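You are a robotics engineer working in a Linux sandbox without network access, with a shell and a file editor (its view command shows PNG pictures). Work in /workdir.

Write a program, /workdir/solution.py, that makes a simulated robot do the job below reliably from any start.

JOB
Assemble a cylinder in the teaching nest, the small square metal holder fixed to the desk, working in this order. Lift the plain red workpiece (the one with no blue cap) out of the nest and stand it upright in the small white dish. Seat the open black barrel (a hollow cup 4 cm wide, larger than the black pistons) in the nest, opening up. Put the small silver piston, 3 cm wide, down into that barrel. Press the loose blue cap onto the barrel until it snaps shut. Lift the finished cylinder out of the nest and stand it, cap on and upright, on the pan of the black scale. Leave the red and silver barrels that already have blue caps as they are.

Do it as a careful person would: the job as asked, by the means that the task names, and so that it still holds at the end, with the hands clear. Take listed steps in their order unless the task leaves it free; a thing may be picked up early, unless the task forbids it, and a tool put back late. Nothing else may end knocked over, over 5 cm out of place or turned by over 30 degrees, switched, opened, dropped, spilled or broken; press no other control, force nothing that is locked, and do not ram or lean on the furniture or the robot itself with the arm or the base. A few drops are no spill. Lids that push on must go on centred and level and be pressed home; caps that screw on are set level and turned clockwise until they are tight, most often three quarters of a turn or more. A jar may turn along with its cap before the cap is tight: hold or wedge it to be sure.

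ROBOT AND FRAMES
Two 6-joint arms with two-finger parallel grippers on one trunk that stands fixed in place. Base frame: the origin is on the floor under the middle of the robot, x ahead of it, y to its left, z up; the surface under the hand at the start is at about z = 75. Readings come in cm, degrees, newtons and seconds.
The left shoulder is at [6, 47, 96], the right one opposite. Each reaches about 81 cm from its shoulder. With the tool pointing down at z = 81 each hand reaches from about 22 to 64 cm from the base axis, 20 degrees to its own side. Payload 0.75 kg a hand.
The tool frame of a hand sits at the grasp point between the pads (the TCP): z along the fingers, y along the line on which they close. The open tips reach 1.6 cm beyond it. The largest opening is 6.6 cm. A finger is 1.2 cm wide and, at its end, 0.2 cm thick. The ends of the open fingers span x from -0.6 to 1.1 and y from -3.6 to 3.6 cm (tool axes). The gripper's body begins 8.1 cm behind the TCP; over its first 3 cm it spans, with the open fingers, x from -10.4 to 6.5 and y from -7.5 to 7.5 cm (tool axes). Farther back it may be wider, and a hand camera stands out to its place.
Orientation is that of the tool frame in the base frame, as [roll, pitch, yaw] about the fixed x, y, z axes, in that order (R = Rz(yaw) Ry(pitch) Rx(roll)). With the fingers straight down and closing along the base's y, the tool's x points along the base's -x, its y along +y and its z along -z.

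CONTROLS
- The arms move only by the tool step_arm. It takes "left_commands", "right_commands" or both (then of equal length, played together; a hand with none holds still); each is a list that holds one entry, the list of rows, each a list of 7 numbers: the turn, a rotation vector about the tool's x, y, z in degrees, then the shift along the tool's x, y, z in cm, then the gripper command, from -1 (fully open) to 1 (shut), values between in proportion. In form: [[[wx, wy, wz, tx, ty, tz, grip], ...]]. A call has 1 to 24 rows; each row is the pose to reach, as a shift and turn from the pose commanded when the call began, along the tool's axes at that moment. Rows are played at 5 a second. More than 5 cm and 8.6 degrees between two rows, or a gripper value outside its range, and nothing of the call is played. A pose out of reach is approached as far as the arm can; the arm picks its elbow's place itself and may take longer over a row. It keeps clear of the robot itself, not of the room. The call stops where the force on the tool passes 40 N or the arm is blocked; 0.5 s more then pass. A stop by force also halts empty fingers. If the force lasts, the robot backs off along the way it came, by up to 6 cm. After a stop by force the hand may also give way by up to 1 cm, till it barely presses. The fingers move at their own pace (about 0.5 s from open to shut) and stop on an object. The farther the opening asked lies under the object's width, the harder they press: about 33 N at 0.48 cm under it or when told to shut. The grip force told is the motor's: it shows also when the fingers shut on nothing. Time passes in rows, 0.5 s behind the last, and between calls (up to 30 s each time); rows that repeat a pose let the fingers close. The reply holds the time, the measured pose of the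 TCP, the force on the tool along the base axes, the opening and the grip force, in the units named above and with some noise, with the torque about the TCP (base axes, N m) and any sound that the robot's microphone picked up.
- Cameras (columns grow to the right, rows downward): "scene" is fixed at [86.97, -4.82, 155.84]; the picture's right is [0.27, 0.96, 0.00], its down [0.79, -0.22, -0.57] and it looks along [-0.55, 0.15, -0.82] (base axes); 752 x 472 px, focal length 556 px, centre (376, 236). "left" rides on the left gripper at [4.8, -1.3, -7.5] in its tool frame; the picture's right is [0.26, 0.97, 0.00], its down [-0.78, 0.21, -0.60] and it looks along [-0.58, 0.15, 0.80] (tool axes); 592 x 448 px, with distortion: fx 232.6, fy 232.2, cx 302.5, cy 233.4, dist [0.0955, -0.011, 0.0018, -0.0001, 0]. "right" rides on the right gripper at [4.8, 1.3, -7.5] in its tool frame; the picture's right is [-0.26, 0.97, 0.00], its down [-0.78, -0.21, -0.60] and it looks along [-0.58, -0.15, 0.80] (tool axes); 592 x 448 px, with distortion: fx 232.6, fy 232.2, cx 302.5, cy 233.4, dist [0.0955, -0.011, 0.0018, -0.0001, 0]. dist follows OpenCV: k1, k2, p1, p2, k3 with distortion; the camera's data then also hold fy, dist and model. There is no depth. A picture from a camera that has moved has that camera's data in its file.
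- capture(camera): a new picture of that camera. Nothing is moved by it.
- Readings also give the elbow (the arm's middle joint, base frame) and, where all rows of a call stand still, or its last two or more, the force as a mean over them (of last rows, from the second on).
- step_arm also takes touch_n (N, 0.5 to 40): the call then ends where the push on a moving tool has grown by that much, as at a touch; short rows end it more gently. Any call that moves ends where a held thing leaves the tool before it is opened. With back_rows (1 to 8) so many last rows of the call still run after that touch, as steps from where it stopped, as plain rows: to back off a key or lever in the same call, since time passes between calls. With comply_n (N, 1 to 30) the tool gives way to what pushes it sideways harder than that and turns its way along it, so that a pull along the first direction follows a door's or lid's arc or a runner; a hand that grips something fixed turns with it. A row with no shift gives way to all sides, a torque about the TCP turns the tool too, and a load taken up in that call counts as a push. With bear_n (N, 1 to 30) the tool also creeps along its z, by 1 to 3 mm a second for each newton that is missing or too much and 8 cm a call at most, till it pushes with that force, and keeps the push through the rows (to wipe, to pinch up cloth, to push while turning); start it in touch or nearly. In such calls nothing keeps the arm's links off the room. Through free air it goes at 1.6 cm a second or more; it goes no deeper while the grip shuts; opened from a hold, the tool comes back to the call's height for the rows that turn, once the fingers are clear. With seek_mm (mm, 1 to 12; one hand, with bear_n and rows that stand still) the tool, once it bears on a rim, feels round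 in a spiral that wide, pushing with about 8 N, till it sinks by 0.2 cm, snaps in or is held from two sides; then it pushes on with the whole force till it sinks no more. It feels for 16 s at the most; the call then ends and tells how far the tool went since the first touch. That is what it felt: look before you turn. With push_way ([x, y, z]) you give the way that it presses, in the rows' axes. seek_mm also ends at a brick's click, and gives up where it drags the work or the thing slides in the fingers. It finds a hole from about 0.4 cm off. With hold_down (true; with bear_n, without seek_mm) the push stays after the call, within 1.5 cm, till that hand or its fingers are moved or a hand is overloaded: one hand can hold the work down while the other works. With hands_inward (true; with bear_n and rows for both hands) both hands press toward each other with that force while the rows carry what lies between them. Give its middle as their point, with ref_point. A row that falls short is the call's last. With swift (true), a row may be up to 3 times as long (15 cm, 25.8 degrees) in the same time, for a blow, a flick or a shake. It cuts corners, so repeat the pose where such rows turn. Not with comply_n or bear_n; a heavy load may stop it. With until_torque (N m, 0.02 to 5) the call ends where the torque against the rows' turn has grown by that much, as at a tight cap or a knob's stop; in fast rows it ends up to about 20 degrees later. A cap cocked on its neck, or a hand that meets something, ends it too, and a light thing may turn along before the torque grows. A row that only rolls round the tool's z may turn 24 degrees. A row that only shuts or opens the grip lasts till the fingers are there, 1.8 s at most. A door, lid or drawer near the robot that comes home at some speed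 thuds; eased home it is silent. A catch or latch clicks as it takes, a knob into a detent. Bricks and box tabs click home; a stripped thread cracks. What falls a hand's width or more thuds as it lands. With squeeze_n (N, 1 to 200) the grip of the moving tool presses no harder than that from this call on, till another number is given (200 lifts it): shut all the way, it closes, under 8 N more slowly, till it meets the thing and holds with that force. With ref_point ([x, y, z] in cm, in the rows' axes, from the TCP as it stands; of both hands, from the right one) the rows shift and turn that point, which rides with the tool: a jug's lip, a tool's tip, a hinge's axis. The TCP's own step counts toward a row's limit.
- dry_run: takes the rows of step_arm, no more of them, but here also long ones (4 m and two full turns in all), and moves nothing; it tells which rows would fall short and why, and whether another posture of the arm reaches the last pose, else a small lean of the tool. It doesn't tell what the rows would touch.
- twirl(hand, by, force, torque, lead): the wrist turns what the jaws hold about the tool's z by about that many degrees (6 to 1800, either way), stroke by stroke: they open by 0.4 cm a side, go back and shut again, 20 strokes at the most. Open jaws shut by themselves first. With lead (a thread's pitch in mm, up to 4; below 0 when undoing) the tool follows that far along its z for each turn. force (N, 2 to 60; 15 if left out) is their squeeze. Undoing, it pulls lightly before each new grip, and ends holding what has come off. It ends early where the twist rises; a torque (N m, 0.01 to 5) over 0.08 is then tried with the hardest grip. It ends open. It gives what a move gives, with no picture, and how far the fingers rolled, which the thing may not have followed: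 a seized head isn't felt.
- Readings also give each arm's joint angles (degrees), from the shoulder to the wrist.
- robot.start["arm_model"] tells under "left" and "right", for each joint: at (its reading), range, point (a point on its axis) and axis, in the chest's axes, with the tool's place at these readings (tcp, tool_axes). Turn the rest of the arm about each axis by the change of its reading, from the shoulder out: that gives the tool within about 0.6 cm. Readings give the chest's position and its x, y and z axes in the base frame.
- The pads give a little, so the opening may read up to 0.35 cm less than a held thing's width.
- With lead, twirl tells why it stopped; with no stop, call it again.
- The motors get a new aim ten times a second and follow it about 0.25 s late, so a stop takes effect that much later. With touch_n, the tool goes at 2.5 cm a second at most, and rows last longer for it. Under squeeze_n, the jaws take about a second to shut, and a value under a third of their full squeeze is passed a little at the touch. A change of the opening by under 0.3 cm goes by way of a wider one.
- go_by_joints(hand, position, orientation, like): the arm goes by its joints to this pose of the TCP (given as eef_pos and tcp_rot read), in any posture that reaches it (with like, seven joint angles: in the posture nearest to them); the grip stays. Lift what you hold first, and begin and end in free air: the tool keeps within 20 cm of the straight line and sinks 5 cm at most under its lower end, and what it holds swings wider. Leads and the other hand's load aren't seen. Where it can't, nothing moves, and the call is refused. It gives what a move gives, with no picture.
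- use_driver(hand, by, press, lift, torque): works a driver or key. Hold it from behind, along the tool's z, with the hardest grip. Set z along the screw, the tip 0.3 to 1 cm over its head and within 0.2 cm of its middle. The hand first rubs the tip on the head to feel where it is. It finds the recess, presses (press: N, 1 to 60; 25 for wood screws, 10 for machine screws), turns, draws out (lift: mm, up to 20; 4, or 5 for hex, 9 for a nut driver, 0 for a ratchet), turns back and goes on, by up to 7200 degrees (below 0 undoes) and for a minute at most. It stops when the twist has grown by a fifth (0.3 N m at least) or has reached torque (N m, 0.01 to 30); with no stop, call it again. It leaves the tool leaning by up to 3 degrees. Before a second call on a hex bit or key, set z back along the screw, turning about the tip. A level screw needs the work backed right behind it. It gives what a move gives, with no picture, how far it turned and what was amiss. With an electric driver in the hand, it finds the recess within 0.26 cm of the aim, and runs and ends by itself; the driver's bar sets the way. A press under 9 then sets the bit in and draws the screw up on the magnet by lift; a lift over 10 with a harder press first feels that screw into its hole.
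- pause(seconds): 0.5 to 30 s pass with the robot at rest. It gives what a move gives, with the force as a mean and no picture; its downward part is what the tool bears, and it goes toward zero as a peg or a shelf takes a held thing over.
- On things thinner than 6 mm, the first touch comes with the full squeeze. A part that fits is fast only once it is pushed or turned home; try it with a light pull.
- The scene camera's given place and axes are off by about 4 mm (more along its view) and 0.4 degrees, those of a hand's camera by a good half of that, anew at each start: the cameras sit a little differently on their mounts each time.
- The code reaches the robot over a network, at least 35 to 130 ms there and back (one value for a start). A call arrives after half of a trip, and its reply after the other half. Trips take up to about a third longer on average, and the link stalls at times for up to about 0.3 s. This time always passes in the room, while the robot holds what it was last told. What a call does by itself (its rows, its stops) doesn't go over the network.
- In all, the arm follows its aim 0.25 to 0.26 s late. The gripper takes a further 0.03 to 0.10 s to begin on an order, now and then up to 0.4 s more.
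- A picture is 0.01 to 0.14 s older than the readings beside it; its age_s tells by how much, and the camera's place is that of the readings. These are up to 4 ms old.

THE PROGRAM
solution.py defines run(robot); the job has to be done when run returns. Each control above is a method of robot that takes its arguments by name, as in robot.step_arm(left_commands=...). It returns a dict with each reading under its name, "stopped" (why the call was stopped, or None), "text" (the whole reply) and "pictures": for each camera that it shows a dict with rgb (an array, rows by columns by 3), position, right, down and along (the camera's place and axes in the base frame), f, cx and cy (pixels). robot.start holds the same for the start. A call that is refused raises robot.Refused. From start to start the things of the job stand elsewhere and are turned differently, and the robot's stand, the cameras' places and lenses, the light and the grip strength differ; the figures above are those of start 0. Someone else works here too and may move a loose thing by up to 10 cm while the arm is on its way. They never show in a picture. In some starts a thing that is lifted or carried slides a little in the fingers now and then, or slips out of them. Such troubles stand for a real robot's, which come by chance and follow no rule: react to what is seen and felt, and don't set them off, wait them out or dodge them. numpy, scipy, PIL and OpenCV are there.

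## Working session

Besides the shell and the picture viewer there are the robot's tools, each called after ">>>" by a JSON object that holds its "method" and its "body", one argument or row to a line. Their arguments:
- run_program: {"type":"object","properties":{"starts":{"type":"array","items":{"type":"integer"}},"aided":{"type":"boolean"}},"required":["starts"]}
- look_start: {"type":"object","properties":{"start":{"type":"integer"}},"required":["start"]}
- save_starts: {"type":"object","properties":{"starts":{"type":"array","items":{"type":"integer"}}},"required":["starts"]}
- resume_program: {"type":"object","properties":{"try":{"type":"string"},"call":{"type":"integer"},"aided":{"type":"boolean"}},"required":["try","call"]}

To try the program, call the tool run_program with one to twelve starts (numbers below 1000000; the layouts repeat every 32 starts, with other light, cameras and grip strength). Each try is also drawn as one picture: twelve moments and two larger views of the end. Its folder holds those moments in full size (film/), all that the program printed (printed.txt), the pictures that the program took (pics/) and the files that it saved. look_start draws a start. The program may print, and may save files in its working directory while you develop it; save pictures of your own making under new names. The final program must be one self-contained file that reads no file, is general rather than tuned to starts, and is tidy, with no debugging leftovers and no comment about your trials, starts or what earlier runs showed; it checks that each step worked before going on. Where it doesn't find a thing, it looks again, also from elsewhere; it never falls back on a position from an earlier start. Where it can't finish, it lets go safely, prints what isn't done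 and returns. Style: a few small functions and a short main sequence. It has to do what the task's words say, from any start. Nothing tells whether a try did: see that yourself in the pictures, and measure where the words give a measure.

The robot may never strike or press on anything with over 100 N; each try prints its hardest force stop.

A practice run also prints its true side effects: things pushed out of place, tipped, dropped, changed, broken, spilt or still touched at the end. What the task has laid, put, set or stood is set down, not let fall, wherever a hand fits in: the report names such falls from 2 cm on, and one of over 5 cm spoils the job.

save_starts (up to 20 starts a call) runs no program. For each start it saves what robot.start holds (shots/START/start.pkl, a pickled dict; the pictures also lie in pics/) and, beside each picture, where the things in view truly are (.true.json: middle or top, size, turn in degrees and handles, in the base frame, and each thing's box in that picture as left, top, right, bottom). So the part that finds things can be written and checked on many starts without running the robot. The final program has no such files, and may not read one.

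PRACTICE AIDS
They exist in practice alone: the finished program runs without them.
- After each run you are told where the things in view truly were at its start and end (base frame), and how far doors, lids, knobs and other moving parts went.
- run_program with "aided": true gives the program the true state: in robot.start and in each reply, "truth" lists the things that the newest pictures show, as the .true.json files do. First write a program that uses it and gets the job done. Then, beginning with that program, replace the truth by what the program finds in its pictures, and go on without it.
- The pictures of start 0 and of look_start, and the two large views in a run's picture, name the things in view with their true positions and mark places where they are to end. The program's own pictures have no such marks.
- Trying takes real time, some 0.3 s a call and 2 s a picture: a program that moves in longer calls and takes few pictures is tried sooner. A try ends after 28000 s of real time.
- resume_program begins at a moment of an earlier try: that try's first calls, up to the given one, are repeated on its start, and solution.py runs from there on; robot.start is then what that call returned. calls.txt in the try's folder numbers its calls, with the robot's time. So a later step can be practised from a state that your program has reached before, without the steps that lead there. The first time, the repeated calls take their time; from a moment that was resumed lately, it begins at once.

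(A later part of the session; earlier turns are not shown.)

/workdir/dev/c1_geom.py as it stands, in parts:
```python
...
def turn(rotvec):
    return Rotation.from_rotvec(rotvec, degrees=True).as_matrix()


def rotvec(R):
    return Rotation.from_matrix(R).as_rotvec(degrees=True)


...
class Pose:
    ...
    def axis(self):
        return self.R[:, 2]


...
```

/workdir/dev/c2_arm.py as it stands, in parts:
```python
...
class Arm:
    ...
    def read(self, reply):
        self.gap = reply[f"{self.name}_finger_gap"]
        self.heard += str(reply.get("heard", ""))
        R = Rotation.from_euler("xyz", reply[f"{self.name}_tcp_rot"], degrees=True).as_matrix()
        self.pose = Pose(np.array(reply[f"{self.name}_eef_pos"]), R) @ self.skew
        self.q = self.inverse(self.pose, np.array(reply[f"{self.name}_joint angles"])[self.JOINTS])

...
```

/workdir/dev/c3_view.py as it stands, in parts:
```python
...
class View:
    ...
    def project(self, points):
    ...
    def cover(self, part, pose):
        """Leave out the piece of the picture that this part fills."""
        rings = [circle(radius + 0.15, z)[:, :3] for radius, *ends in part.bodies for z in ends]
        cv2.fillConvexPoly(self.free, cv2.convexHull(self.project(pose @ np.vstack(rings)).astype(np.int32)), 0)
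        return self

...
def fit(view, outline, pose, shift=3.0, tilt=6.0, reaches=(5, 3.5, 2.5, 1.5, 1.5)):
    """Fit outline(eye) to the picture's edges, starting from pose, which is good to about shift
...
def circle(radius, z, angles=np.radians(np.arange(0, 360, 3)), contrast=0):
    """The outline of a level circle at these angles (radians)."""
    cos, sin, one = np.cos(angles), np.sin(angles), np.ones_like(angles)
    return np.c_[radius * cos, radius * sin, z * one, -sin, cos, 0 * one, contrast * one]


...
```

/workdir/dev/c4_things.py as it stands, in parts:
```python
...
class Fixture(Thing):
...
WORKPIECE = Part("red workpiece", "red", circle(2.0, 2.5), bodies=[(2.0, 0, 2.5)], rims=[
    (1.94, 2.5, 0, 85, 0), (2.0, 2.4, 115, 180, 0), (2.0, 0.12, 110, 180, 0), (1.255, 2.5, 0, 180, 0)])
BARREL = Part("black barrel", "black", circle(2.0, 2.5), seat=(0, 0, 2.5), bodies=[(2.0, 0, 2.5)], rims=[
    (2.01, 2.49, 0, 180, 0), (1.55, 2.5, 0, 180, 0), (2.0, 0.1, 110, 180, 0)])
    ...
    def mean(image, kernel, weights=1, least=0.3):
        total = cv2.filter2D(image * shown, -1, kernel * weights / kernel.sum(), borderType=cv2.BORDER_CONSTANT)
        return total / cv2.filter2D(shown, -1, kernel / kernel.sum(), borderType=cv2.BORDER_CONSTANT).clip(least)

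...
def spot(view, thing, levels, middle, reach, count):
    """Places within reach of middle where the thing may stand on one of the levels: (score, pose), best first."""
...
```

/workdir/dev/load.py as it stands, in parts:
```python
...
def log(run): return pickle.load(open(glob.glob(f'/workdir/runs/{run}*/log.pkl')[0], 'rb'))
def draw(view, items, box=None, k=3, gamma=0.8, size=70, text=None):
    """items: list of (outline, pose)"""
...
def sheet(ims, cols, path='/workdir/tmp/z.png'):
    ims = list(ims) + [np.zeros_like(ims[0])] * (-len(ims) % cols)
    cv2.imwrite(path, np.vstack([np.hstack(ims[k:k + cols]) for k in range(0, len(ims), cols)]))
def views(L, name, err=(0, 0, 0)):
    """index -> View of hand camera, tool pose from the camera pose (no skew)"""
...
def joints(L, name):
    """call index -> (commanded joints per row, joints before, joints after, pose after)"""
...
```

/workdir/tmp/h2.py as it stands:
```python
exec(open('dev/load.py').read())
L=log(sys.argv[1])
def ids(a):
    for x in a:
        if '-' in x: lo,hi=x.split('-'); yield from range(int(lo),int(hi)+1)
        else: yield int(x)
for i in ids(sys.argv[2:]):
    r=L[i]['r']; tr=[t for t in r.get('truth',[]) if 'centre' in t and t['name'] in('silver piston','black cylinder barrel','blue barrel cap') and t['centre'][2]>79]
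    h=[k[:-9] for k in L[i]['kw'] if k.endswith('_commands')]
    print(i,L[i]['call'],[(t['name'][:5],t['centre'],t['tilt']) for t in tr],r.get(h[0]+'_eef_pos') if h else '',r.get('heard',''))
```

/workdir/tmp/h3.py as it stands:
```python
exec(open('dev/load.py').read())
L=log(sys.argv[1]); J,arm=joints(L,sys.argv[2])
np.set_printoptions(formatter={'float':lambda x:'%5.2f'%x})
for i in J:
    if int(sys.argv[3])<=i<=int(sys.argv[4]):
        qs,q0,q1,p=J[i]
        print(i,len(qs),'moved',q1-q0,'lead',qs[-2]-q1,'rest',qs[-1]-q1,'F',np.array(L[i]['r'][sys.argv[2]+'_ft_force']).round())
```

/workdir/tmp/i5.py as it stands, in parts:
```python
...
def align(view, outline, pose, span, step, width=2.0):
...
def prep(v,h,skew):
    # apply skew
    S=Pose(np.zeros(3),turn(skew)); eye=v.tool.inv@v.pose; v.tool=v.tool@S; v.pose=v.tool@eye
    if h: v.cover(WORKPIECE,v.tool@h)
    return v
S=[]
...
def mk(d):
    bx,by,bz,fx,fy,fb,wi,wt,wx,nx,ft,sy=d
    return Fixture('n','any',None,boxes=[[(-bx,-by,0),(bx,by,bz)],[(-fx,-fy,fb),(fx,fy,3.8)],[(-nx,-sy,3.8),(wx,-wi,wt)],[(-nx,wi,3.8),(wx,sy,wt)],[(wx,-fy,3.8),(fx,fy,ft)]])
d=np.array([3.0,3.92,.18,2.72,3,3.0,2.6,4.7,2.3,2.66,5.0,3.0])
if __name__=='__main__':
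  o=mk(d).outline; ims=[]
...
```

View /workdir/tmp/z.png

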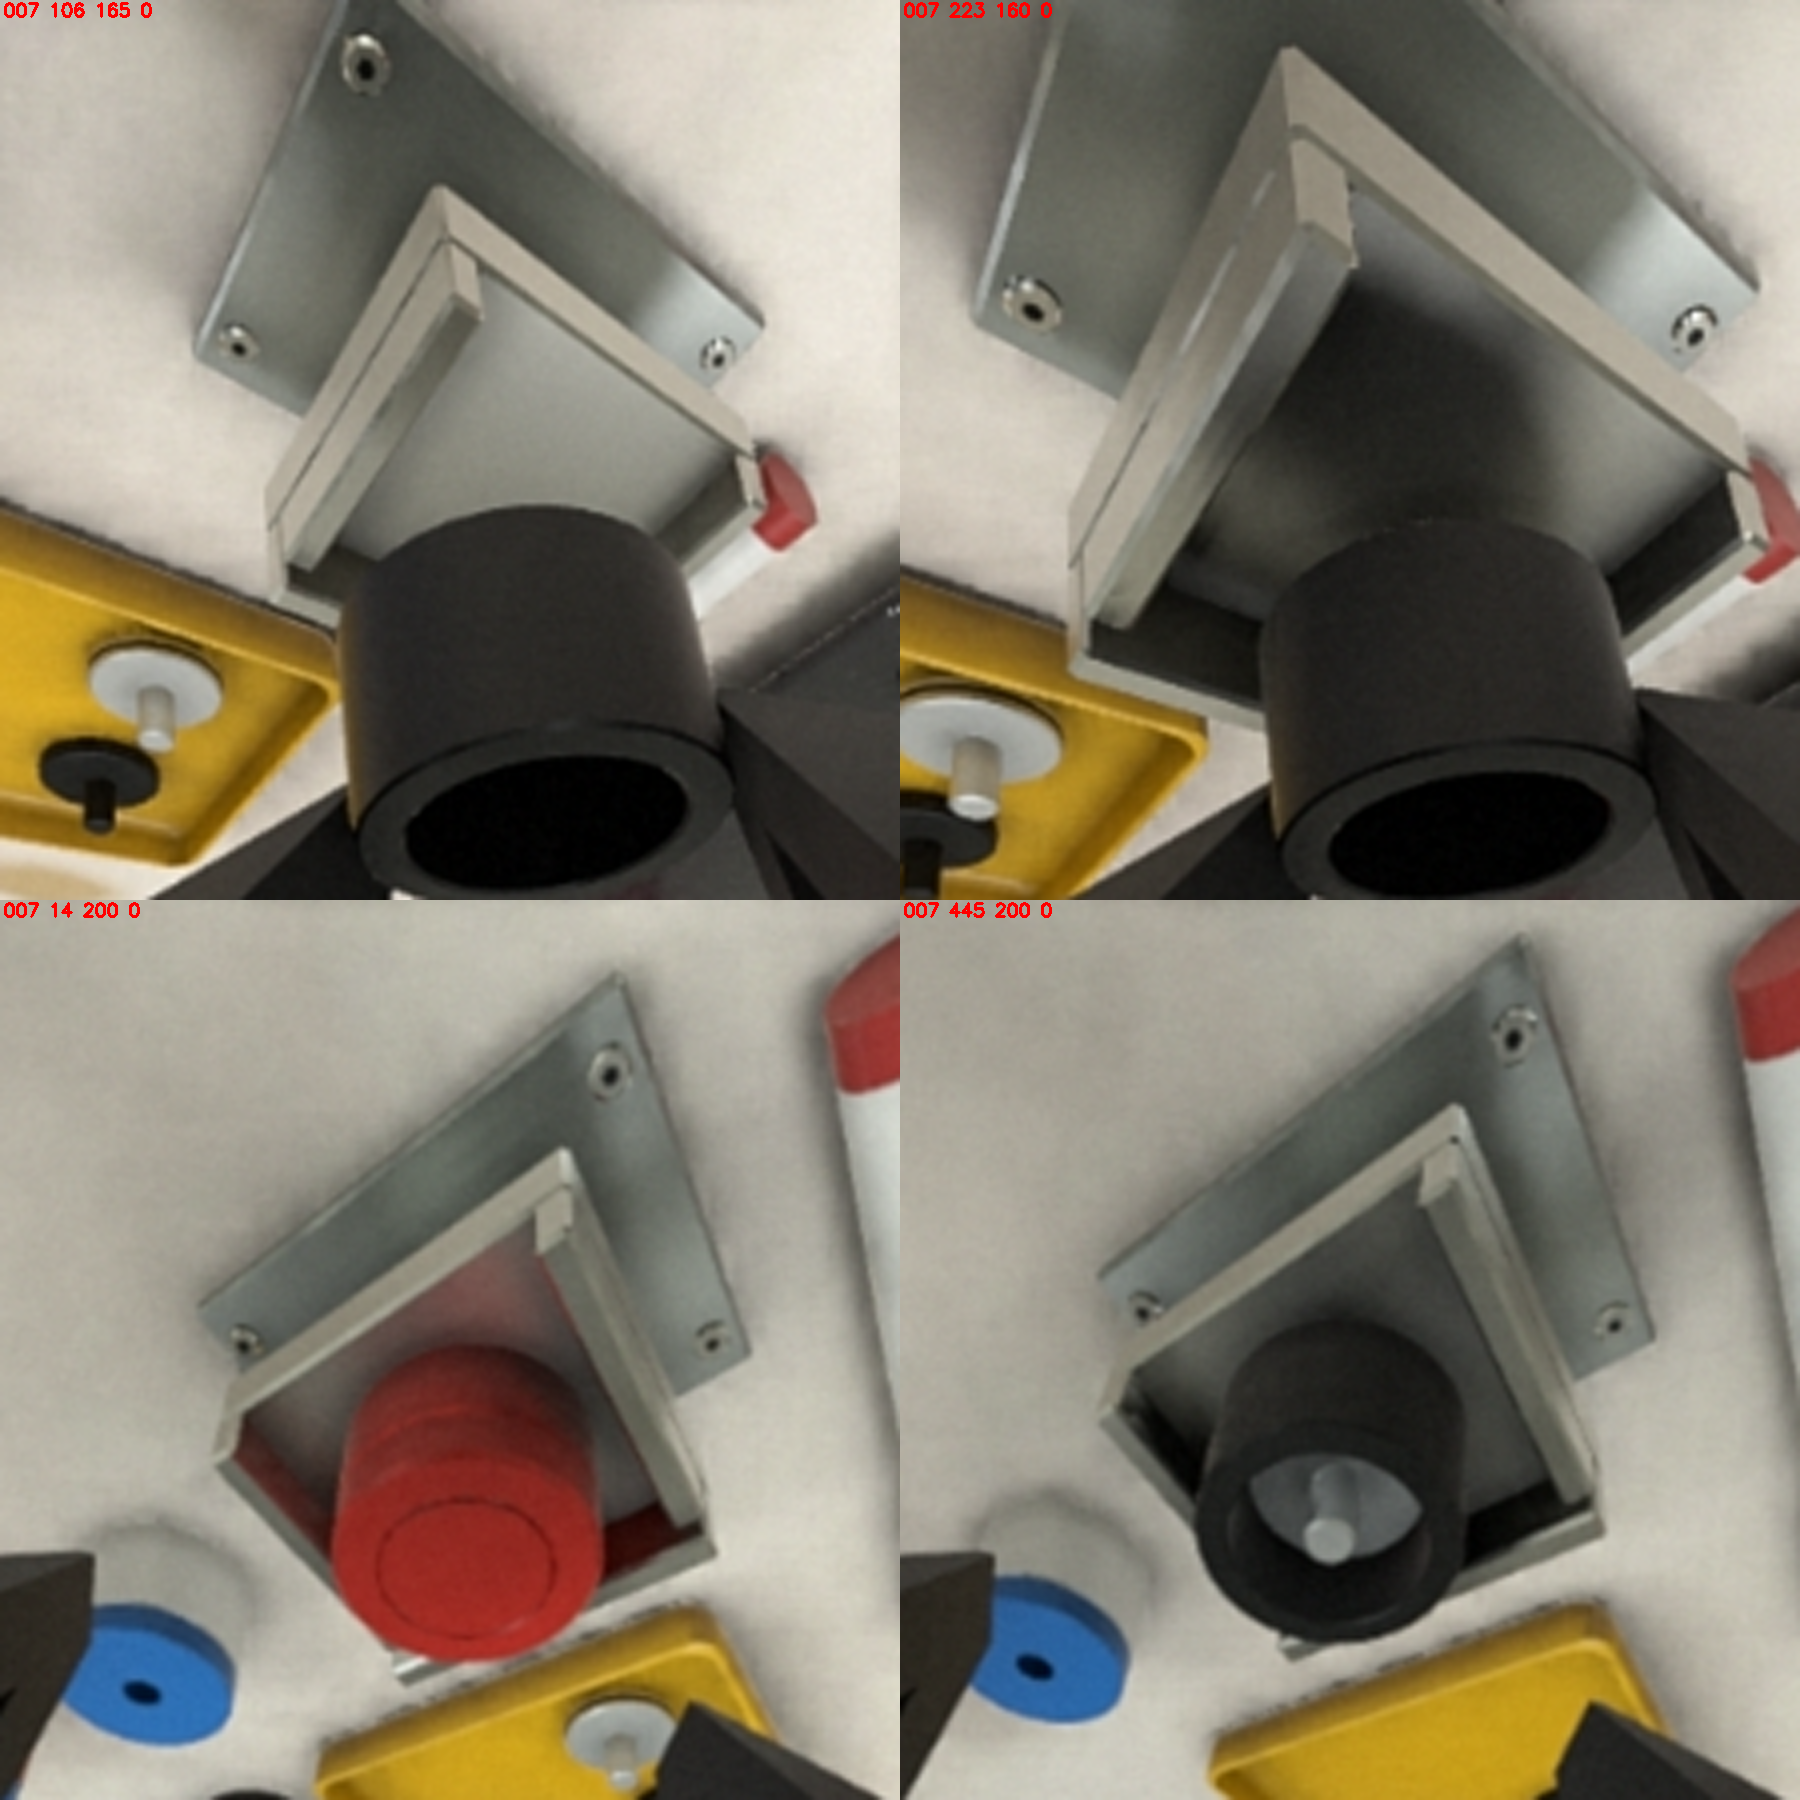

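```bash
cd /workdir && cat > tmp/i7.py <<'E'
exec(open('dev/load.py').read())
from scipy.optimize import least_squares
L=log('007'); VR=views(L,'right',(-.22,-.10,.39)); VL=views(L,'left',(-.13,-.25,.40))
names='b0 b1 by bz f0 f1 fy fb wi wt wx ft s0 sx0 sx1 sy sz'.split()
d0=np.array([-2.8,3.2,3.92,.25,-2.5,2.9,3,3.1,2.6,4.7,2.5,5.0,-2.5,-2.2,2.6,3.3,.4])
P={106:(VR[106],(165,0),(0,0),[('b1,-by,0',193,350),('b1,-by,bz',200,358),('b0,by,0',762,318),('b0,by,bz',764,326),('f0,-fy,fb',440,185),('f0,-fy,3.8',447,240),('f0,fy,fb',742,425),('f0,fy,3.8',754,452),('f1,-fy,fb',265,490),('f1,-fy,3.8',269,526),('s0,-fy,wt',456,296),('s0,-wi,wt',481,317),('s0,-wi,3.8',475,262),('wx,-fy,wt',288,562),('wx,-wi,wt',310,570),('wx,-fy,ft',286,588),('f1,-fy,ft',271,600),('s0,wi,wt',748,510),('s0,fy,wt',764,503),('s0,wi,3.8',736,460),('sx1,-sy,sz',239,348),('sx0,-sy,sz',366,68),('sx0,sy,sz',718,358)]),
223:(VR[223],(160,0),(900,0),[('b1,-by,0',972,312),('b1,-by,bz',980,324),('b0,by,0',1755,280),('b0,by,bz',1758,293),('f0,-fy,fb',1289,46),('f0,-fy,3.8',1293,130),('f0,fy,fb',1738,425),('f0,fy,3.8',1750,468),('f1,-fy,fb',1068,512),('f1,-fy,3.8',1070,566),('s0,-fy,wt',1302,225),('s0,-wi,wt',1356,266),('s0,-wi,3.8',1346,172),('wx,-fy,wt',1092,620),('wx,-wi,wt',1128,628),('wx,-fy,ft',1088,655),('f1,-fy,ft',1069,670),('s0,wi,wt',1745,545),('s0,fy,wt',1768,540),('s0,wi,3.8',1728,474),('sx1,-sy,sz',1033,312),('sx0,sy,sz',1695,335)]),
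14:(VL[14],(200,0),(0,900),[('b0,by,0',617,972),('b0,by,bz',620,982),('b1,by,bz',750,1352),('b0,-by,bz',197,1308),('f0,fy,fb',565,1148),('f0,fy,3.8',570,1185),('f0,-fy,fb',230,1383),('f0,-fy,3.8',222,1412),('s0,wi,wt',538,1252),('s0,fy,wt',573,1228),('s0,wi,3.8',536,1210),('wx,wi,wt',678,1525),('wx,fy,wt',702,1515),('wx,fy,ft',708,1535),('f1,fy,ft',717,1556),('f1,-fy,ft',402,1683),('wx,-fy,ft',392,1668),('s0,-fy,wt',213,1463),('s0,-wi,wt',233,1452),('sx0,sy,sz',611,1074),('sx1,sy,sz',713,1343),('sx0,-sy,sz',245,1343)])}
v=VL[14]; pl=spot(v,WORKPIECE,[78.4,78.8],np.array([48.5,3.5,78]),3,3); w,s=fit(v,WORKPIECE.outline,pl[0][1]); print('wp',w.p,np.degrees(w.axis[:2]),s)
def res(x):
    env=dict(zip(names,x[:len(names)])); r=[]
    for k,(i,(v,o,so,pts)) in enumerate(P.items()):
        y=x[len(names)+6*k:][:6]; pose=Pose(y[:3],turn(y[3:]))
        X=np.array([eval(e,{},env) for e,_,_ in pts]); U=(np.array([p[1:] for p in pts])-so+.5)/4-.5+o
        r+=list((v.project(pose@X)-U).ravel())
        if i==14: r+=list((pose@[0,0,3.8]-w.p)*30)+list(np.degrees(pose.axis-w.axis)*1.)
    return np.array(r)
x0=np.r_[d0,[48.7,2.6,74.6,0,0,0]*2,[48.5,3.5,75,0,0,0]]
s=least_squares(res,x0,loss='soft_l1'); print(dict(zip(names,s.x.round(2).tolist()))); print(s.x[len(names):].reshape(3,6)); print(np.sqrt(np.mean(s.fun**2)),s.fun[-6:])
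E
python3 tmp/i7.py
```

```text
wp [48.43  2.82 78.16] [2.34 1.53] 0.7795423871331888
{'b0': -2.87, 'b1': 3.1, 'by': 3.93, 'bz': 0.24, 'f0': -2.65, 'f1': 2.62, 'fy': 2.95, 'fb': 2.9, 'wi': 2.52, 'wt': 4.76, 'wx': 2.16, 'ft': 5.22, 's0': -2.61, 'sx0': -2.13, 'sx1': 2.34, 'sy': 3.49, 'sz': 0.5}
[[48.97  3.3  74.15 -0.03  2.73 -1.71]
 [49.12  3.42 74.31  0.1   2.61 -1.58]
 [48.29  2.69 74.35 -2.23  2.04  1.06]]
0.833507992193783 [-0.02  0.52 -0.45 -0.32  0.71 -0.01]
```

```bash
cd /workdir && cat > tmp/i8.py <<'E'
__name__='x'
exec(open('tmp/i5.py').read())
VL=views(L,'left',(-.13,-.25,.40))
for i,g in ((14,[48.45,3.5,75]),(445,[48.7,3.4,75]),(16,[48.7,3.7,75.1])):
    v=prep(VL[i],None,[-2.2,-.2,.86]); pl=spot(v,WORKPIECE if i<100 else BARREL,[78.4,78.8],np.array([48.5,3.5,78]),3,3); w,s=fit(v,(WORKPIECE if i<100 else BARREL).outline,pl[0][1]); v.cover(WORKPIECE,w); print(i,w.p)
    S.append([v,Pose(np.array(g)),i])
for s in S[:4]: s[1]=Pose(np.array([49.2,3,74.3]))
d=np.array([3.0,3.95,.25,2.67,2.97,2.95,2.55,4.78,2.25,2.65,5.22,2.97])
o=mk(d).outline
for s in S:
    a,sc=align(s[0],o,s[1],1.0,.125); s[1],sh=fit(s[0],o,a,.5,2); print(s[2],a.p,round(sc,2),s[1].p,rotvec(s[1].R),round(sh,2))
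def sc(d,upd=False):
    o=mk(d).outline; t=0
    for s in S:
        p,sh=fit(s[0],o,s[1],.3,2,(3,2,1.5) if upd else (1.5,)); t+=sh
        if upd: s[1]=p
    return t/len(S)
for step in (.06,.03):
    best=sc(d,True); best=sc(d)
    for k in range(12):
        for sg in (1,-1):
            while True:
                e=d.copy(); e[k]+=sg*step; s=sc(e)
                if s>best+1e-3: best,d=s,e
                else: break
    print(step,best,d)
o=mk(d).outline; ims=[]
for v,p,i in S:
    p,s=fit(v,o,p,.5,2); print(i,p.p,rotvec(p.R),round(s,2)); ims.append(draw(v,[(o,p)],k=2,size=120))
sheet(ims,4)
E
time python3 tmp/i8.py
```

```text
14 [48.7   3.04 78.19]
445 [46.59  3.45 78.91]
16 [48.77  2.92 78.26]
106 [49.7   3.38 74.17] 0.63 [49.68  3.28 74.29] [-0.02 -1.59 -1.55] 0.59
183 [49.58  3.25 74.05] 0.64 [49.65  3.18 74.17] [-0.2  -1.51 -1.51] 0.61
220 [49.7  3.5 73.8] 0.63 [49.73  3.38 73.77] [-1.14 -0.5  -1.65] 0.57
223 [49.58  3.38 74.3 ] 0.61 [49.64  3.42 74.33] [ 0.44 -1.64 -1.21] 0.58
20 [48.5  -1.32 74.88] 0.66 [48.52 -1.37 75.07] [-0.21 -0.92 -1.79] 0.65
51 [48.62 -1.32 75.  ] 0.65 [48.59 -1.38 74.86] [-0.41  1.2  -1.73] 0.54
49 [48.5  -1.32 74.62] 0.68 [48.61 -1.39 74.89] [-0.44 -2.52 -1.92] 0.59
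33 [47.75 -1.82 75.12] 0.69 [48.15 -1.84 74.99] [ 0.4  -0.35 -1.43] 0.68
22 [48.12 -1.82 75.  ] 0.74 [48.32 -1.87 74.97] [ 0.36 -0.7  -1.43] 0.74
14 [48.7   3.12 74.5 ] 0.68 [48.73  3.07 74.48] [-0.28 -0.21  1.43] 0.57
445 [48.7   3.02 74.5 ] 0.61 [48.83  3.   74.5 ] [-0.28 -1.46  1.51] 0.59
16 [48.7   3.08 74.6 ] 0.61 [48.79  2.98 74.49] [-0.41 -1.31  1.48] 0.66
0.06 0.6335628418541014 [3.   3.95 0.31 2.67 3.03 2.95 2.55 4.78 2.25 2.65 5.22 2.97]
0.03 0.6441473693019032 [3.   3.98 0.34 2.67 3.03 2.95 2.55 4.78 2.22 2.65 5.22 2.97]
106 [49.73  3.34 74.17] [ 0.24 -1.45 -1.78] 0.71
183 [49.69  3.22 74.09] [-0.02 -1.36 -1.78] 0.7
220 [49.73  3.4  73.72] [-1.06 -0.2  -1.75] 0.64
223 [49.64  3.44 74.28] [ 0.19 -1.28 -1.58] 0.67
20 [48.56 -1.34 74.96] [-0.08 -0.98 -1.8 ] 0.61
51 [48.58 -1.34 74.69] [-0.2   2.08 -1.83] 0.6
49 [48.6  -1.37 74.88] [-0.15 -2.34 -1.81] 0.61
33 [48.45 -1.83 74.86] [ 0.71 -0.94 -1.32] 0.73
22 [48.51 -1.84 74.91] [ 0.69 -1.19 -1.32] 0.76
14 [48.75  3.03 74.4 ] [-0.34  0.05  1.4 ] 0.63
445 [48.85  2.96 74.42] [-0.25 -0.66  1.49] 0.54
16 [48.78  2.94 74.48] [-0.44 -0.83  1.67] 0.57
real	0m22.907s
user	0m21.171s
sys	0m2.052s
```

View /workdir/tmp/z.png

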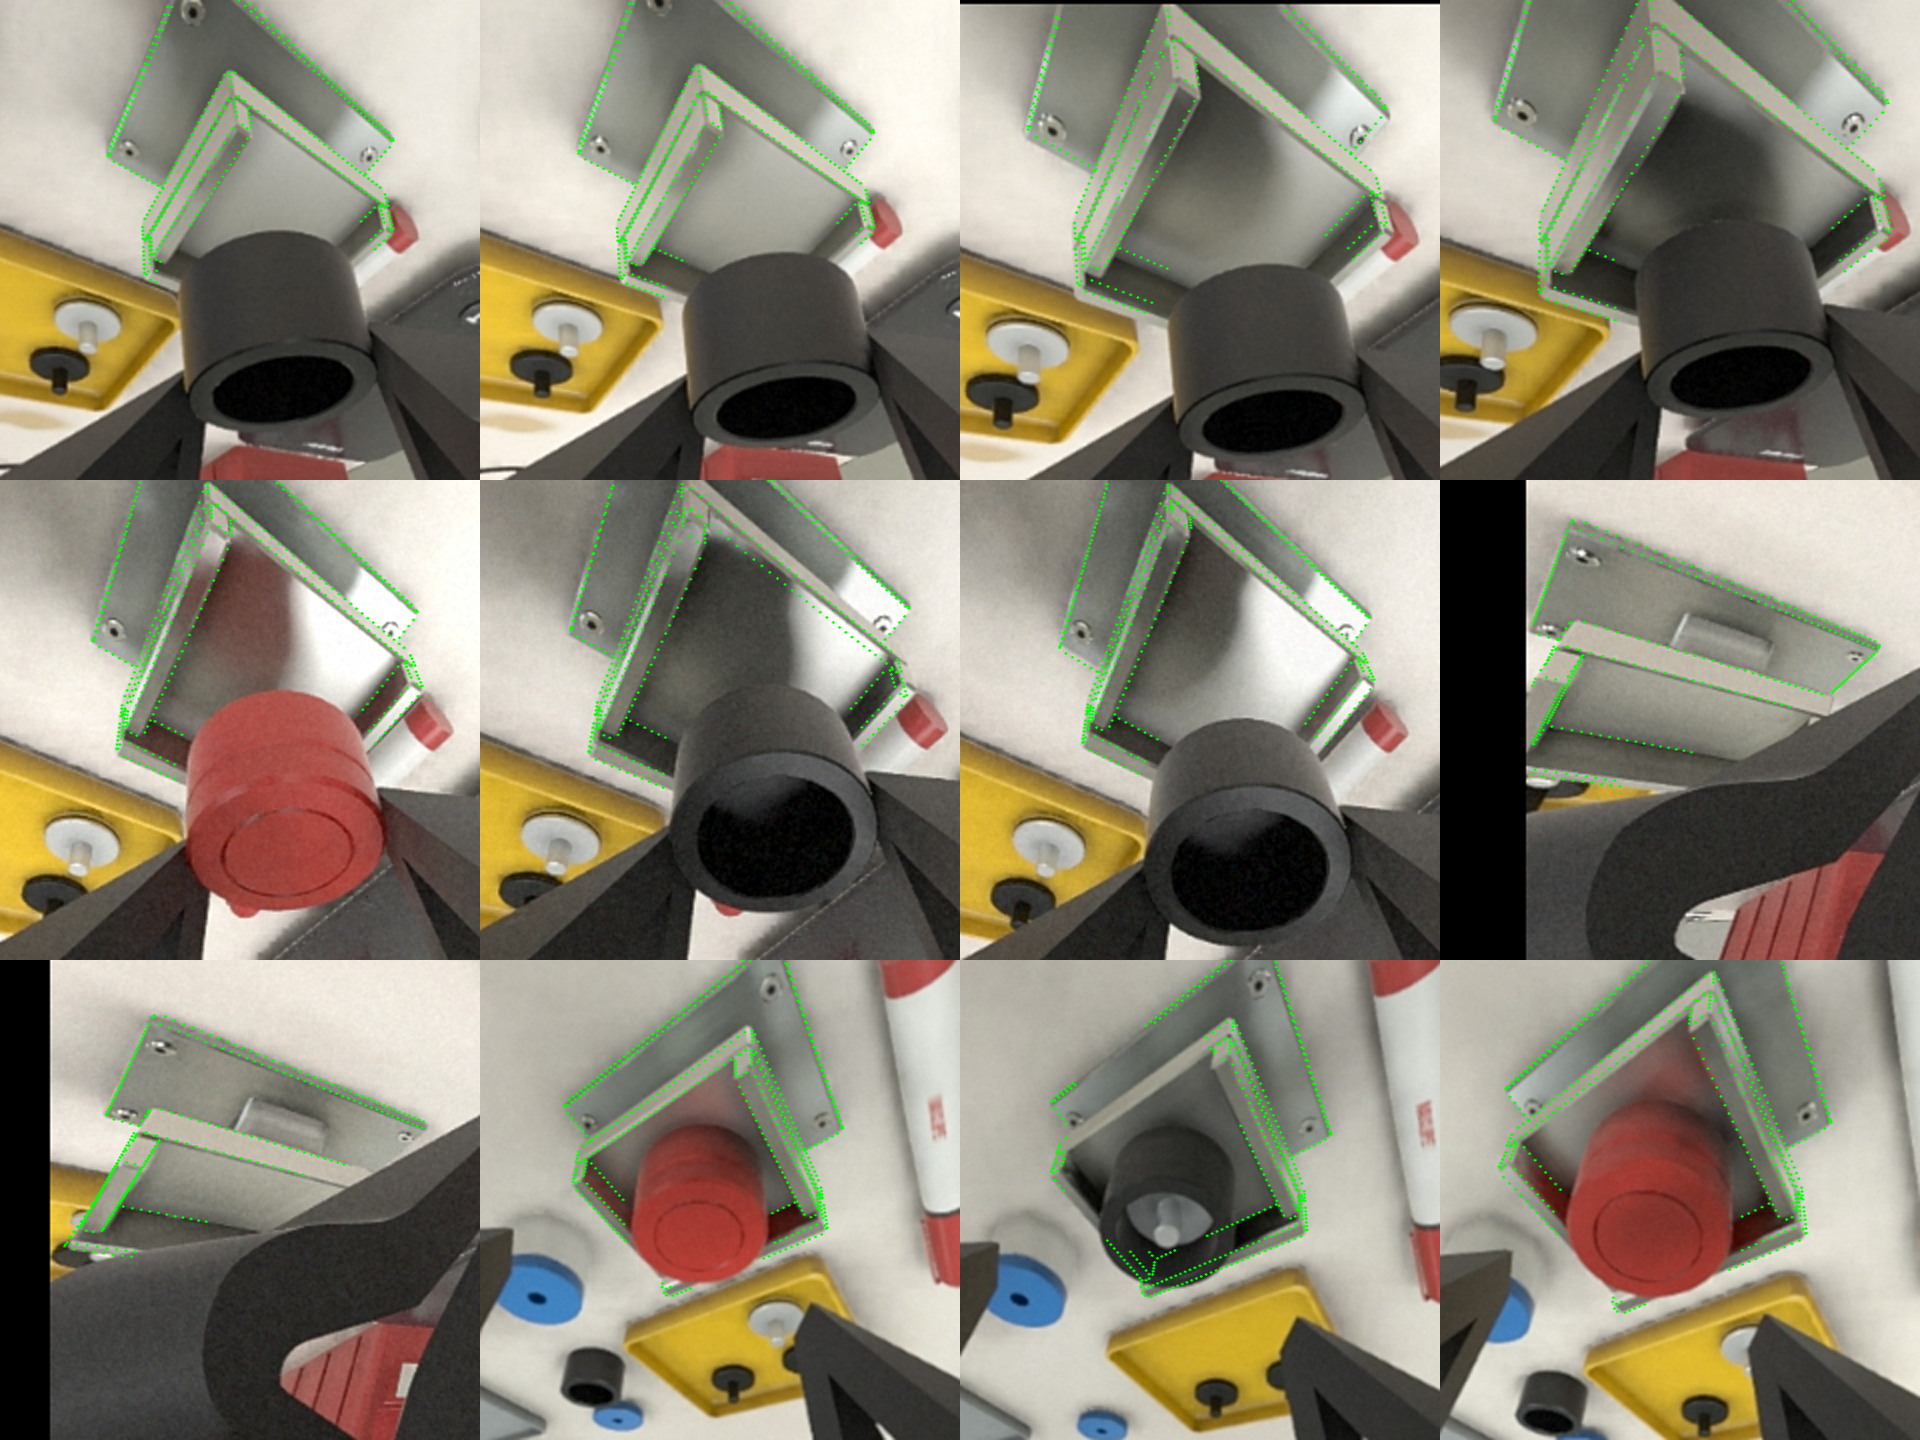

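```bash
cd /workdir && python3 tmp/h2.py 007 467 474-496 503 | cut -c1-260; python3 tmp/h3.py 007 right 475 495 | cut -c1-220; python3 tmp/h2.py 006 1-60 | cut -c1-240 | tail -22
```

```text
467 capture [('black', [48.5, 3.2, 80.0], 0), ('silve', [48.5, 3.2, 80.2], 0), ('blue ', [47.0, 1.9, 86.8], 1)]  
474 capture [('black', [48.5, 3.2, 80.0], 0), ('silve', [48.5, 3.2, 80.2], 0), ('blue ', [48.5, 3.3, 84.0], 1)]  
475 step_arm [('black', [48.5, 3.2, 80.0], 0), ('silve', [48.5, 3.2, 80.2], 0), ('blue ', [48.5, 3.3, 82.5], 1)] [48.62, 2.51, 83.85] 
476 step_arm [('black', [48.5, 3.2, 80.0], 0), ('silve', [48.5, 3.2, 80.2], 0), ('blue ', [48.5, 3.3, 82.5], 1)] [48.61, 2.52, 83.85] 
477 step_arm [('black', [48.5, 3.2, 80.0], 0), ('silve', [48.5, 3.2, 80.2], 0), ('blue ', [48.5, 3.2, 82.3], 1)] [48.61, 2.43, 83.69] 
478 step_arm [('black', [48.6, 3.4, 80.0], 0), ('silve', [48.6, 3.4, 80.2], 0), ('blue ', [48.6, 3.4, 81.7], 1)] [48.77, 2.59, 83.11] 
479 step_arm [('black', [48.6, 3.4, 80.0], 0), ('silve', [48.6, 3.4, 80.2], 0), ('blue ', [48.6, 3.4, 81.7], 1)] [48.77, 2.57, 83.1] 
480 step_arm [('black', [48.6, 3.4, 80.0], 0), ('silve', [48.6, 3.3, 80.1], 0), ('blue ', [48.6, 3.3, 81.7], 1)] [48.73, 2.51, 83.06] 
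481 step_arm [('black', [48.5, 3.2, 80.0], 0), ('silve', [48.5, 3.2, 80.1], 0), ('blue ', [48.5, 3.1, 81.7], 1)] [48.62, 2.31, 83.01] 
482 step_arm [('black', [48.5, 3.2, 80.0], 0), ('silve', [48.5, 3.2, 80.2], 0), ('blue ', [48.4, 3.3, 84.0], 2)] [48.55, 2.49, 85.37] 
483 step_arm [('black', [48.5, 3.2, 80.0], 0), ('silve', [48.5, 3.2, 80.2], 0), ('blue ', [48.5, 3.2, 84.0], 2)] [48.58, 2.44, 85.3] 
484 capture [('black', [48.5, 3.2, 80.0], 0), ('silve', [48.5, 3.2, 80.2], 0), ('blue ', [48.5, 3.2, 84.0], 2)]  
485 step_arm [('black', [48.5, 3.2, 80.0], 0), ('silve', [48.5, 3.2, 80.2], 0), ('blue ', [48.6, 3.3, 82.7], 1)] [48.74, 2.65, 84.05] 
486 step_arm [('black', [48.5, 3.2, 80.0], 0), ('silve', [48.5, 3.2, 80.2], 0), ('blue ', [48.4, 3.2, 81.9], 2)] [48.58, 2.49, 83.26] 
487 step_arm [('black', [48.4, 3.2, 80.0], 0), ('silve', [48.5, 3.2, 80.2], 0), ('blue ', [48.5, 3.3, 82.1], 1)] [48.63, 2.57, 83.51] 
488 step_arm [('black', [48.4, 3.2, 80.0], 0), ('silve', [48.5, 3.2, 80.2], 0), ('blue ', [48.4, 3.1, 82.0], 2)] [48.59, 2.43, 83.4] 
489 step_arm [('black', [48.4, 3.2, 80.0], 0), ('silve', [48.5, 3.2, 80.2], 0), ('blue ', [48.4, 3.4, 82.3], 1)] [48.54, 2.7, 83.67] 
490 step_arm [('black', [48.4, 3.2, 80.0], 0), ('silve', [48.5, 3.2, 80.2], 0), ('blue ', [48.4, 3.5, 82.5], 1)] [48.57, 2.78, 83.9] 
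491 step_arm [('black', [48.5, 3.1, 80.0], 0), ('silve', [48.5, 3.1, 80.2], 0), ('blue ', [48.5, 3.1, 81.8], 2)] [48.67, 2.4, 83.48] 
492 step_arm [('black', [48.5, 3.1, 80.0], 0), ('silve', [48.5, 3.1, 80.2], 0), ('blue ', [48.6, 3.2, 82.1], 2)] [48.71, 2.46, 83.78] 
493 step_arm [('black', [48.6, 3.3, 80.3], 1), ('silve', [48.7, 3.4, 80.4], 1), ('blue ', [48.7, 3.4, 81.8], 1)] [48.81, 2.64, 83.39] snap
494 step_arm [('black', [48.6, 3.3, 80.3], 1), ('silve', [48.7, 3.4, 80.4], 1), ('blue ', [48.7, 3.4, 81.8], 1)] [48.8, 2.64, 83.42] 
495 step_arm [('black', [48.5, 3.4, 80.0], 0), ('silve', [48.5, 3.4, 80.2], 0), ('blue ', [48.5, 3.4, 81.6], 0)] [48.79, 2.72, 83.48] 
496 step_arm [('black', [48.5, 3.4, 80.0], 0), ('silve', [48.5, 3.4, 80.2], 0), ('blue ', [48.5, 3.4, 81.6], 0)] [48.74, 2.65, 86.29] 
503 capture [('black', [48.5, 3.4, 80.0], 0), ('silve', [48.5, 3.4, 80.2], 0), ('blue ', [48.5, 3.4, 81.6], 0)]  
475 7 moved [ 0.15  1.23  0.64 -0.57 -1.88  0.43] lead [ 0.10 -0.41 -0.06 -0.15 -0.27  0.06] rest [-0.06 -1.56 -0.54  0.10 -0.14 -0.16] F [-8.00 -9.00 -3.00]
476 6 moved [-0.04  0.00 -0.00  0.26  0.00 -0.14] lead [-0.20 -1.32  0.15  0.10 -0.48 -0.23] rest [-0.05 -1.56 -0.43 -0.10 -0.25 -0.07] F [ 6.00  7.00 -0.00]
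477 6 moved [-0.03 -0.03  0.38 -0.12 -0.35 -0.11] lead [-0.15 -1.44 -0.01 -0.18 -0.34 -0.11] rest [-0.03 -1.54 -0.70  0.00 -0.01  0.03] F [-12.00 -12.00 -3.00]
478 9 moved [-0.02  0.69  0.05  0.05 -1.34 -0.08] lead [-0.02 -0.09  0.34  0.12 -0.40  0.09] rest [-0.02 -1.24 -0.34  0.01 -0.07  0.07] F [ 8.00  8.00  2.00]
479 6 moved [-0.03 -0.03  0.08  0.10 -0.05 -0.02] lead [ 0.01 -0.68 -0.19 -0.25  0.53  0.00] rest [ 0.01 -0.68 -0.19 -0.25  0.53  0.00] F [-4.00 -3.00  3.00]
480 6 moved [ 0.04 -0.08  0.20 -0.27 -0.02  0.16] lead [-0.07  0.23  0.27 -0.02  0.98 -0.19] rest [-0.07  0.23  0.27 -0.02  0.98 -0.19] F [16.00 17.00 11.00]
481 6 moved [ 0.04 -0.43  0.89 -0.42 -0.37  0.27] lead [-0.07  1.71  0.35  0.01  1.98 -0.31] rest [-0.07  1.71  0.35  0.01  1.98 -0.31] F [11.00 13.00 17.00]
482 11 moved [ 0.01 -1.40 -2.21  0.57  4.11 -0.10] lead [-0.13 -2.81 -1.26  0.07  0.22 -0.19] rest [-0.08 -1.66 -0.57 -0.09 -0.11 -0.09] F [ 6.00  7.00 -1.00]
483 6 moved [-0.00  0.01  0.12 -0.21 -0.13  0.07] lead [-0.24 -2.87 -0.01 -0.04 -0.32 -0.30] rest [-0.08 -1.70 -0.66  0.10 -0.02 -0.15] F [-9.00 -11.00 -4.00]
485 9 moved [ 0.17  3.52 -5.31 -0.81  4.68  0.70] lead [ 0.01 -0.23 -0.94  0.32  0.13 -0.27] rest [-0.14 -1.44 -0.29  0.42 -0.17 -0.47] F [-6.00 -7.00 -2.00]
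486 6 moved [-0.09  0.49  0.39  0.47 -0.18 -0.40] lead [-0.22 -0.61 -0.03  0.20 -0.28 -0.26] rest [-0.07 -1.88 -0.57  0.15 -0.03 -0.19] F [-8.00 -10.00 -4.00]
487 6 moved [-0.04 -0.08 -0.27  0.23  0.15 -0.10] lead [-0.05 -3.06 -0.61 -0.13  0.04 -0.10] rest [-0.03 -1.89 -0.31 -0.08 -0.17 -0.09] F [12.00 14.00 -1.00]
488 6 moved [-0.01 -0.06  0.23 -0.21  0.12  0.04] lead [ 0.10 -3.14 -0.01 -0.10 -0.53 -0.06] rest [-0.03 -1.89 -0.54  0.04 -0.33 -0.13] F [-6.00 -7.00 -4.00]
489 6 moved [ 0.27 -0.32  0.33 -0.38 -0.82  0.40] lead [-0.14 -2.92 -0.66  0.24  0.14 -0.44] rest [-0.29 -1.63 -0.87  0.39  0.42 -0.52] F [ 7.00  7.00 -2.00]
490 6 moved [-0.13  0.26 -1.05  0.69  1.09 -0.48] lead [-0.32 -0.60 -0.35 -0.14 -0.40 -0.12] rest [-0.23 -1.84  0.18 -0.20 -0.52 -0.07] F [-3.00 -2.00 -1.00]
491 6 moved [-0.21 -0.07  0.87 -0.33 -0.50  0.12] lead [-0.17 -3.02 -0.15  0.06 -0.15 -0.06] rest [-0.05 -1.81 -0.54  0.11 -0.10 -0.11] F [ 6.00  7.00 -4.00]
492 6 moved [-0.03 -0.25 -0.01  0.15 -0.04 -0.13] lead [ 0.10 -2.64 -0.91 -0.13 -0.09  0.03] rest [ 0.01 -1.57 -0.56 -0.06 -0.07  0.01] F [ 6.00  7.00 -0.00]
493 9 moved [ 0.08  0.41  0.16 -0.16 -1.18  0.34] lead [ 0.08  0.15  0.14 -0.06 -0.37 -0.32] rest [-0.03 -1.01 -0.24  0.06 -0.31 -0.36] F [-18.00 -21.00 -0.00]
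494 3 moved [ 0.01  0.03 -0.15 -0.01  0.22  0.01] lead [-0.09 -1.74 -0.33  0.09 -0.31 -0.14] rest [-0.09 -1.74 -0.33  0.09 -0.31 -0.14] F [-8.00 -10.00 -4.00]
495 3 moved [ 0.05 -0.04  0.03  0.04 -0.18 -0.08] lead [-0.13 -1.67 -0.50  0.05  0.09 -0.05] rest [-0.13 -1.67 -0.50  0.05  0.09 -0.05] F [13.00 16.00  0.00]
26 step_arm [('black', [48.6, -1.2, 80.0], 0), ('silve', [48.6, -1.2, 80.2], 0), ('blue ', [48.5, -1.1, 82.4], 0)] [48.18, -1.26, 84.09] 
27 capture [('black', [48.6, -1.2, 80.0], 0), ('silve', [48.6, -1.2, 80.2], 0), ('blue ', [48.5, -1.1, 82.4], 0)]  
28 step_arm [('black', [48.6, -1.2, 80.0], 0), ('silve', [48.6, -1.2, 80.2], 0), ('blue ', [48.6, -1.1, 82.0], 1)] [48.3, -1.23, 83.68] 
29 step_arm [('black', [48.6, -1.2, 80.0], 0), ('silve', [48.6, -1.2, 80.2], 0), ('blue ', [48.5, -1.0, 82.0], 1)] [48.2, -1.11, 83.72] 
30 step_arm [('black', [48.6, -1.2, 80.0], 0), ('silve', [48.6, -1.2, 80.2], 0), ('blue ', [48.6, -1.0, 82.0], 1)] [48.27, -1.15, 83.72] 
31 capture [('black', [48.6, -1.2, 80.0], 0), ('silve', [48.6, -1.2, 80.2], 0), ('blue ', [48.6, -1.0, 82.0], 1)]  
32 step_arm [('black', [48.6, -1.1, 80.0], 0), ('silve', [48.6, -1.1, 80.2], 0), ('blue ', [48.6, -1.1, 81.7], 1)] [48.24, -1.22, 83.39] 
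33 capture [('black', [48.6, -1.1, 80.0], 0), ('silve', [48.6, -1.1, 80.2], 0), ('blue ', [48.6, -1.1, 81.7], 1)]  
34 step_arm [('black', [48.5, -1.2, 80.1], 1), ('silve', [48.5, -1.2, 80.2], 1), ('blue ', [48.5, -1.2, 81.6], 1)] [48.17, -1.31, 83.33] snap
35 capture [('black', [48.5, -1.2, 80.1], 1), ('silve', [48.5, -1.2, 80.2], 1), ('blue ', [48.5, -1.2, 81.6], 1)]  
36 step_arm [('black', [48.5, -1.2, 80.0], 1), ('silve', [48.4, -1.2, 80.2], 1), ('blue ', [48.5, -1.2, 81.6], 1)] [48.14, -1.34, 83.31] 
37 capture [('black', [48.5, -1.2, 80.0], 1), ('silve', [48.4, -1.3, 80.2], 1), ('blue ', [48.5, -1.2, 81.6], 1)]  
38 step_arm [('black', [48.3, -1.3, 80.0], 0), ('silve', [48.3, -1.3, 80.2], 0), ('blue ', [48.3, -1.3, 81.6], 0)] [48.03, -1.42, 83.29] 
39 capture [('black', [48.3, -1.3, 80.0], 0), ('silve', [48.3, -1.3, 80.2], 0), ('blue ', [48.3, -1.3, 81.6], 0)]  
40 step_arm [('black', [48.2, -1.4, 80.0], 0), ('silve', [48.2, -1.4, 80.2], 0), ('blue ', [48.2, -1.4, 81.5], 0)] [47.93, -1.52, 83.28] 
41 capture [('black', [48.2, -1.4, 80.0], 0), ('silve', [48.2, -1.4, 80.2], 0), ('blue ', [48.2, -1.4, 81.5], 0)]  
42 step_arm [('black', [48.1, -1.6, 80.0], 0), ('silve', [48.1, -1.6, 80.2], 0), ('blue ', [48.1, -1.6, 81.5], 0)] [47.78, -1.68, 83.26] 
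43 capture [('black', [48.1, -1.6, 80.0], 0), ('silve', [48.1, -1.6, 80.2], 0), ('blue ', [48.1, -1.6, 81.5], 0)]  
44 step_arm [('black', [47.9, -1.7, 80.0], 0), ('silve', [47.9, -1.7, 80.2], 0), ('blue ', [47.9, -1.7, 81.5], 0)] [47.66, -1.85, 83.25] 
45 capture [('black', [47.9, -1.7, 80.0], 0), ('silve', [47.9, -1.7, 80.2], 0), ('blue ', [47.9, -1.7, 81.5], 0)]  
46 step_arm [('black', [47.8, -1.8, 80.0], 0), ('silve', [47.8, -1.8, 80.2], 0), ('blue ', [47.8, -1.8, 81.5], 0)] [47.54, -1.96, 83.18] 
47 capture [('black', [47.8, -1.8, 80.0], 0), ('silve', [47.8, -1.8, 80.2], 0), ('blue ', [47.8, -1.8, 81.5], 0)]  Traceback (most recent call last):
  File "/workdir/tmp/h2.py", line 8, in <module>
    r=L[i]['r']; tr=[t for t in r.get('truth',[]) if 'centre' in t and t['name'] in('silver piston','black cylinder barrel','blue barrel cap') and t['centre'][2]>79]
      ~^^^
IndexError: list index out of range
```

```bash
cd /workdir && cat > tmp/h4.py <<'E'
exec(open('dev/load.py').read())
def plot(series, path='tmp/z.png', cols=3, size=(560,380)):
    ims=[]
    for title,pts in series:
        im=np.full((size[1],size[0],3),255,np.uint8); P=np.array([p[:2] for p in pts]); lo,hi=P.min(0)-1e-3,P.max(0)+1e-3
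        f=lambda x,y:(int(50+(x-lo[0])/(hi[0]-lo[0])*(size[0]-60)),int(size[1]-25-(y-lo[1])/(hi[1]-lo[1])*(size[1]-50)))
        for ax in (0,1):
            st=10**np.floor(np.log10((hi[ax]-lo[ax])/2)); st*=(1 if (hi[ax]-lo[ax])/st<9 else 2)
            for t in np.arange(np.ceil(lo[ax]/st)*st,hi[ax],st):
                a,b=(f(t,lo[1]),f(t,hi[1])) if ax==0 else (f(lo[0],t),f(hi[0],t))
                cv2.line(im,a,b,(220,220,220)); cv2.putText(im,'%g'%round(t,3),(a[0]-10,a[1]+18) if ax==0 else (2,a[1]+4),0,.4,(0,0,0))
        for x,y,c in pts: cv2.circle(im,f(x,y),2,c,-1)
        cv2.putText(im,title,(55,14),0,.5,(0,0,0)); ims.append(im)
    sheet(ims,cols,path)
if __name__=='__main__':
  S=[[] for _ in range(6)]
  for run,name,k in (('007','left',0),('007','right',1),('004','right',2),('005','right',2)):
    L=log(run)
    if run=='005': continue
    J,arm=joints(L,name)
    for i,(qs,q0,q1,p) in J.items():
        if len(qs)<6 or np.abs(qs[-2]-qs[-4]).max()>1e-3 or np.abs(qs[-1]-qs[-2]).max()<1e-3: continue
        d=qs[-4]-qs[-6]; r=np.hypot(*(p.p-arm.shoulder)[:2])
        for j in range(6):
            if abs(d[j])>.15 and abs(q1[j]-q0[j])>.5: S[j].append((r,qs[-2][j]-q1[j],[(0,0,255),(0,140,255),(200,0,255)][k] if d[j]>0 else [(255,0,0),(0,160,0),(200,200,0)][k]))
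  plot([(str(j),S[j]) for j in range(6)])
E
python3 tmp/h4.py
```

```text
(no output)
```

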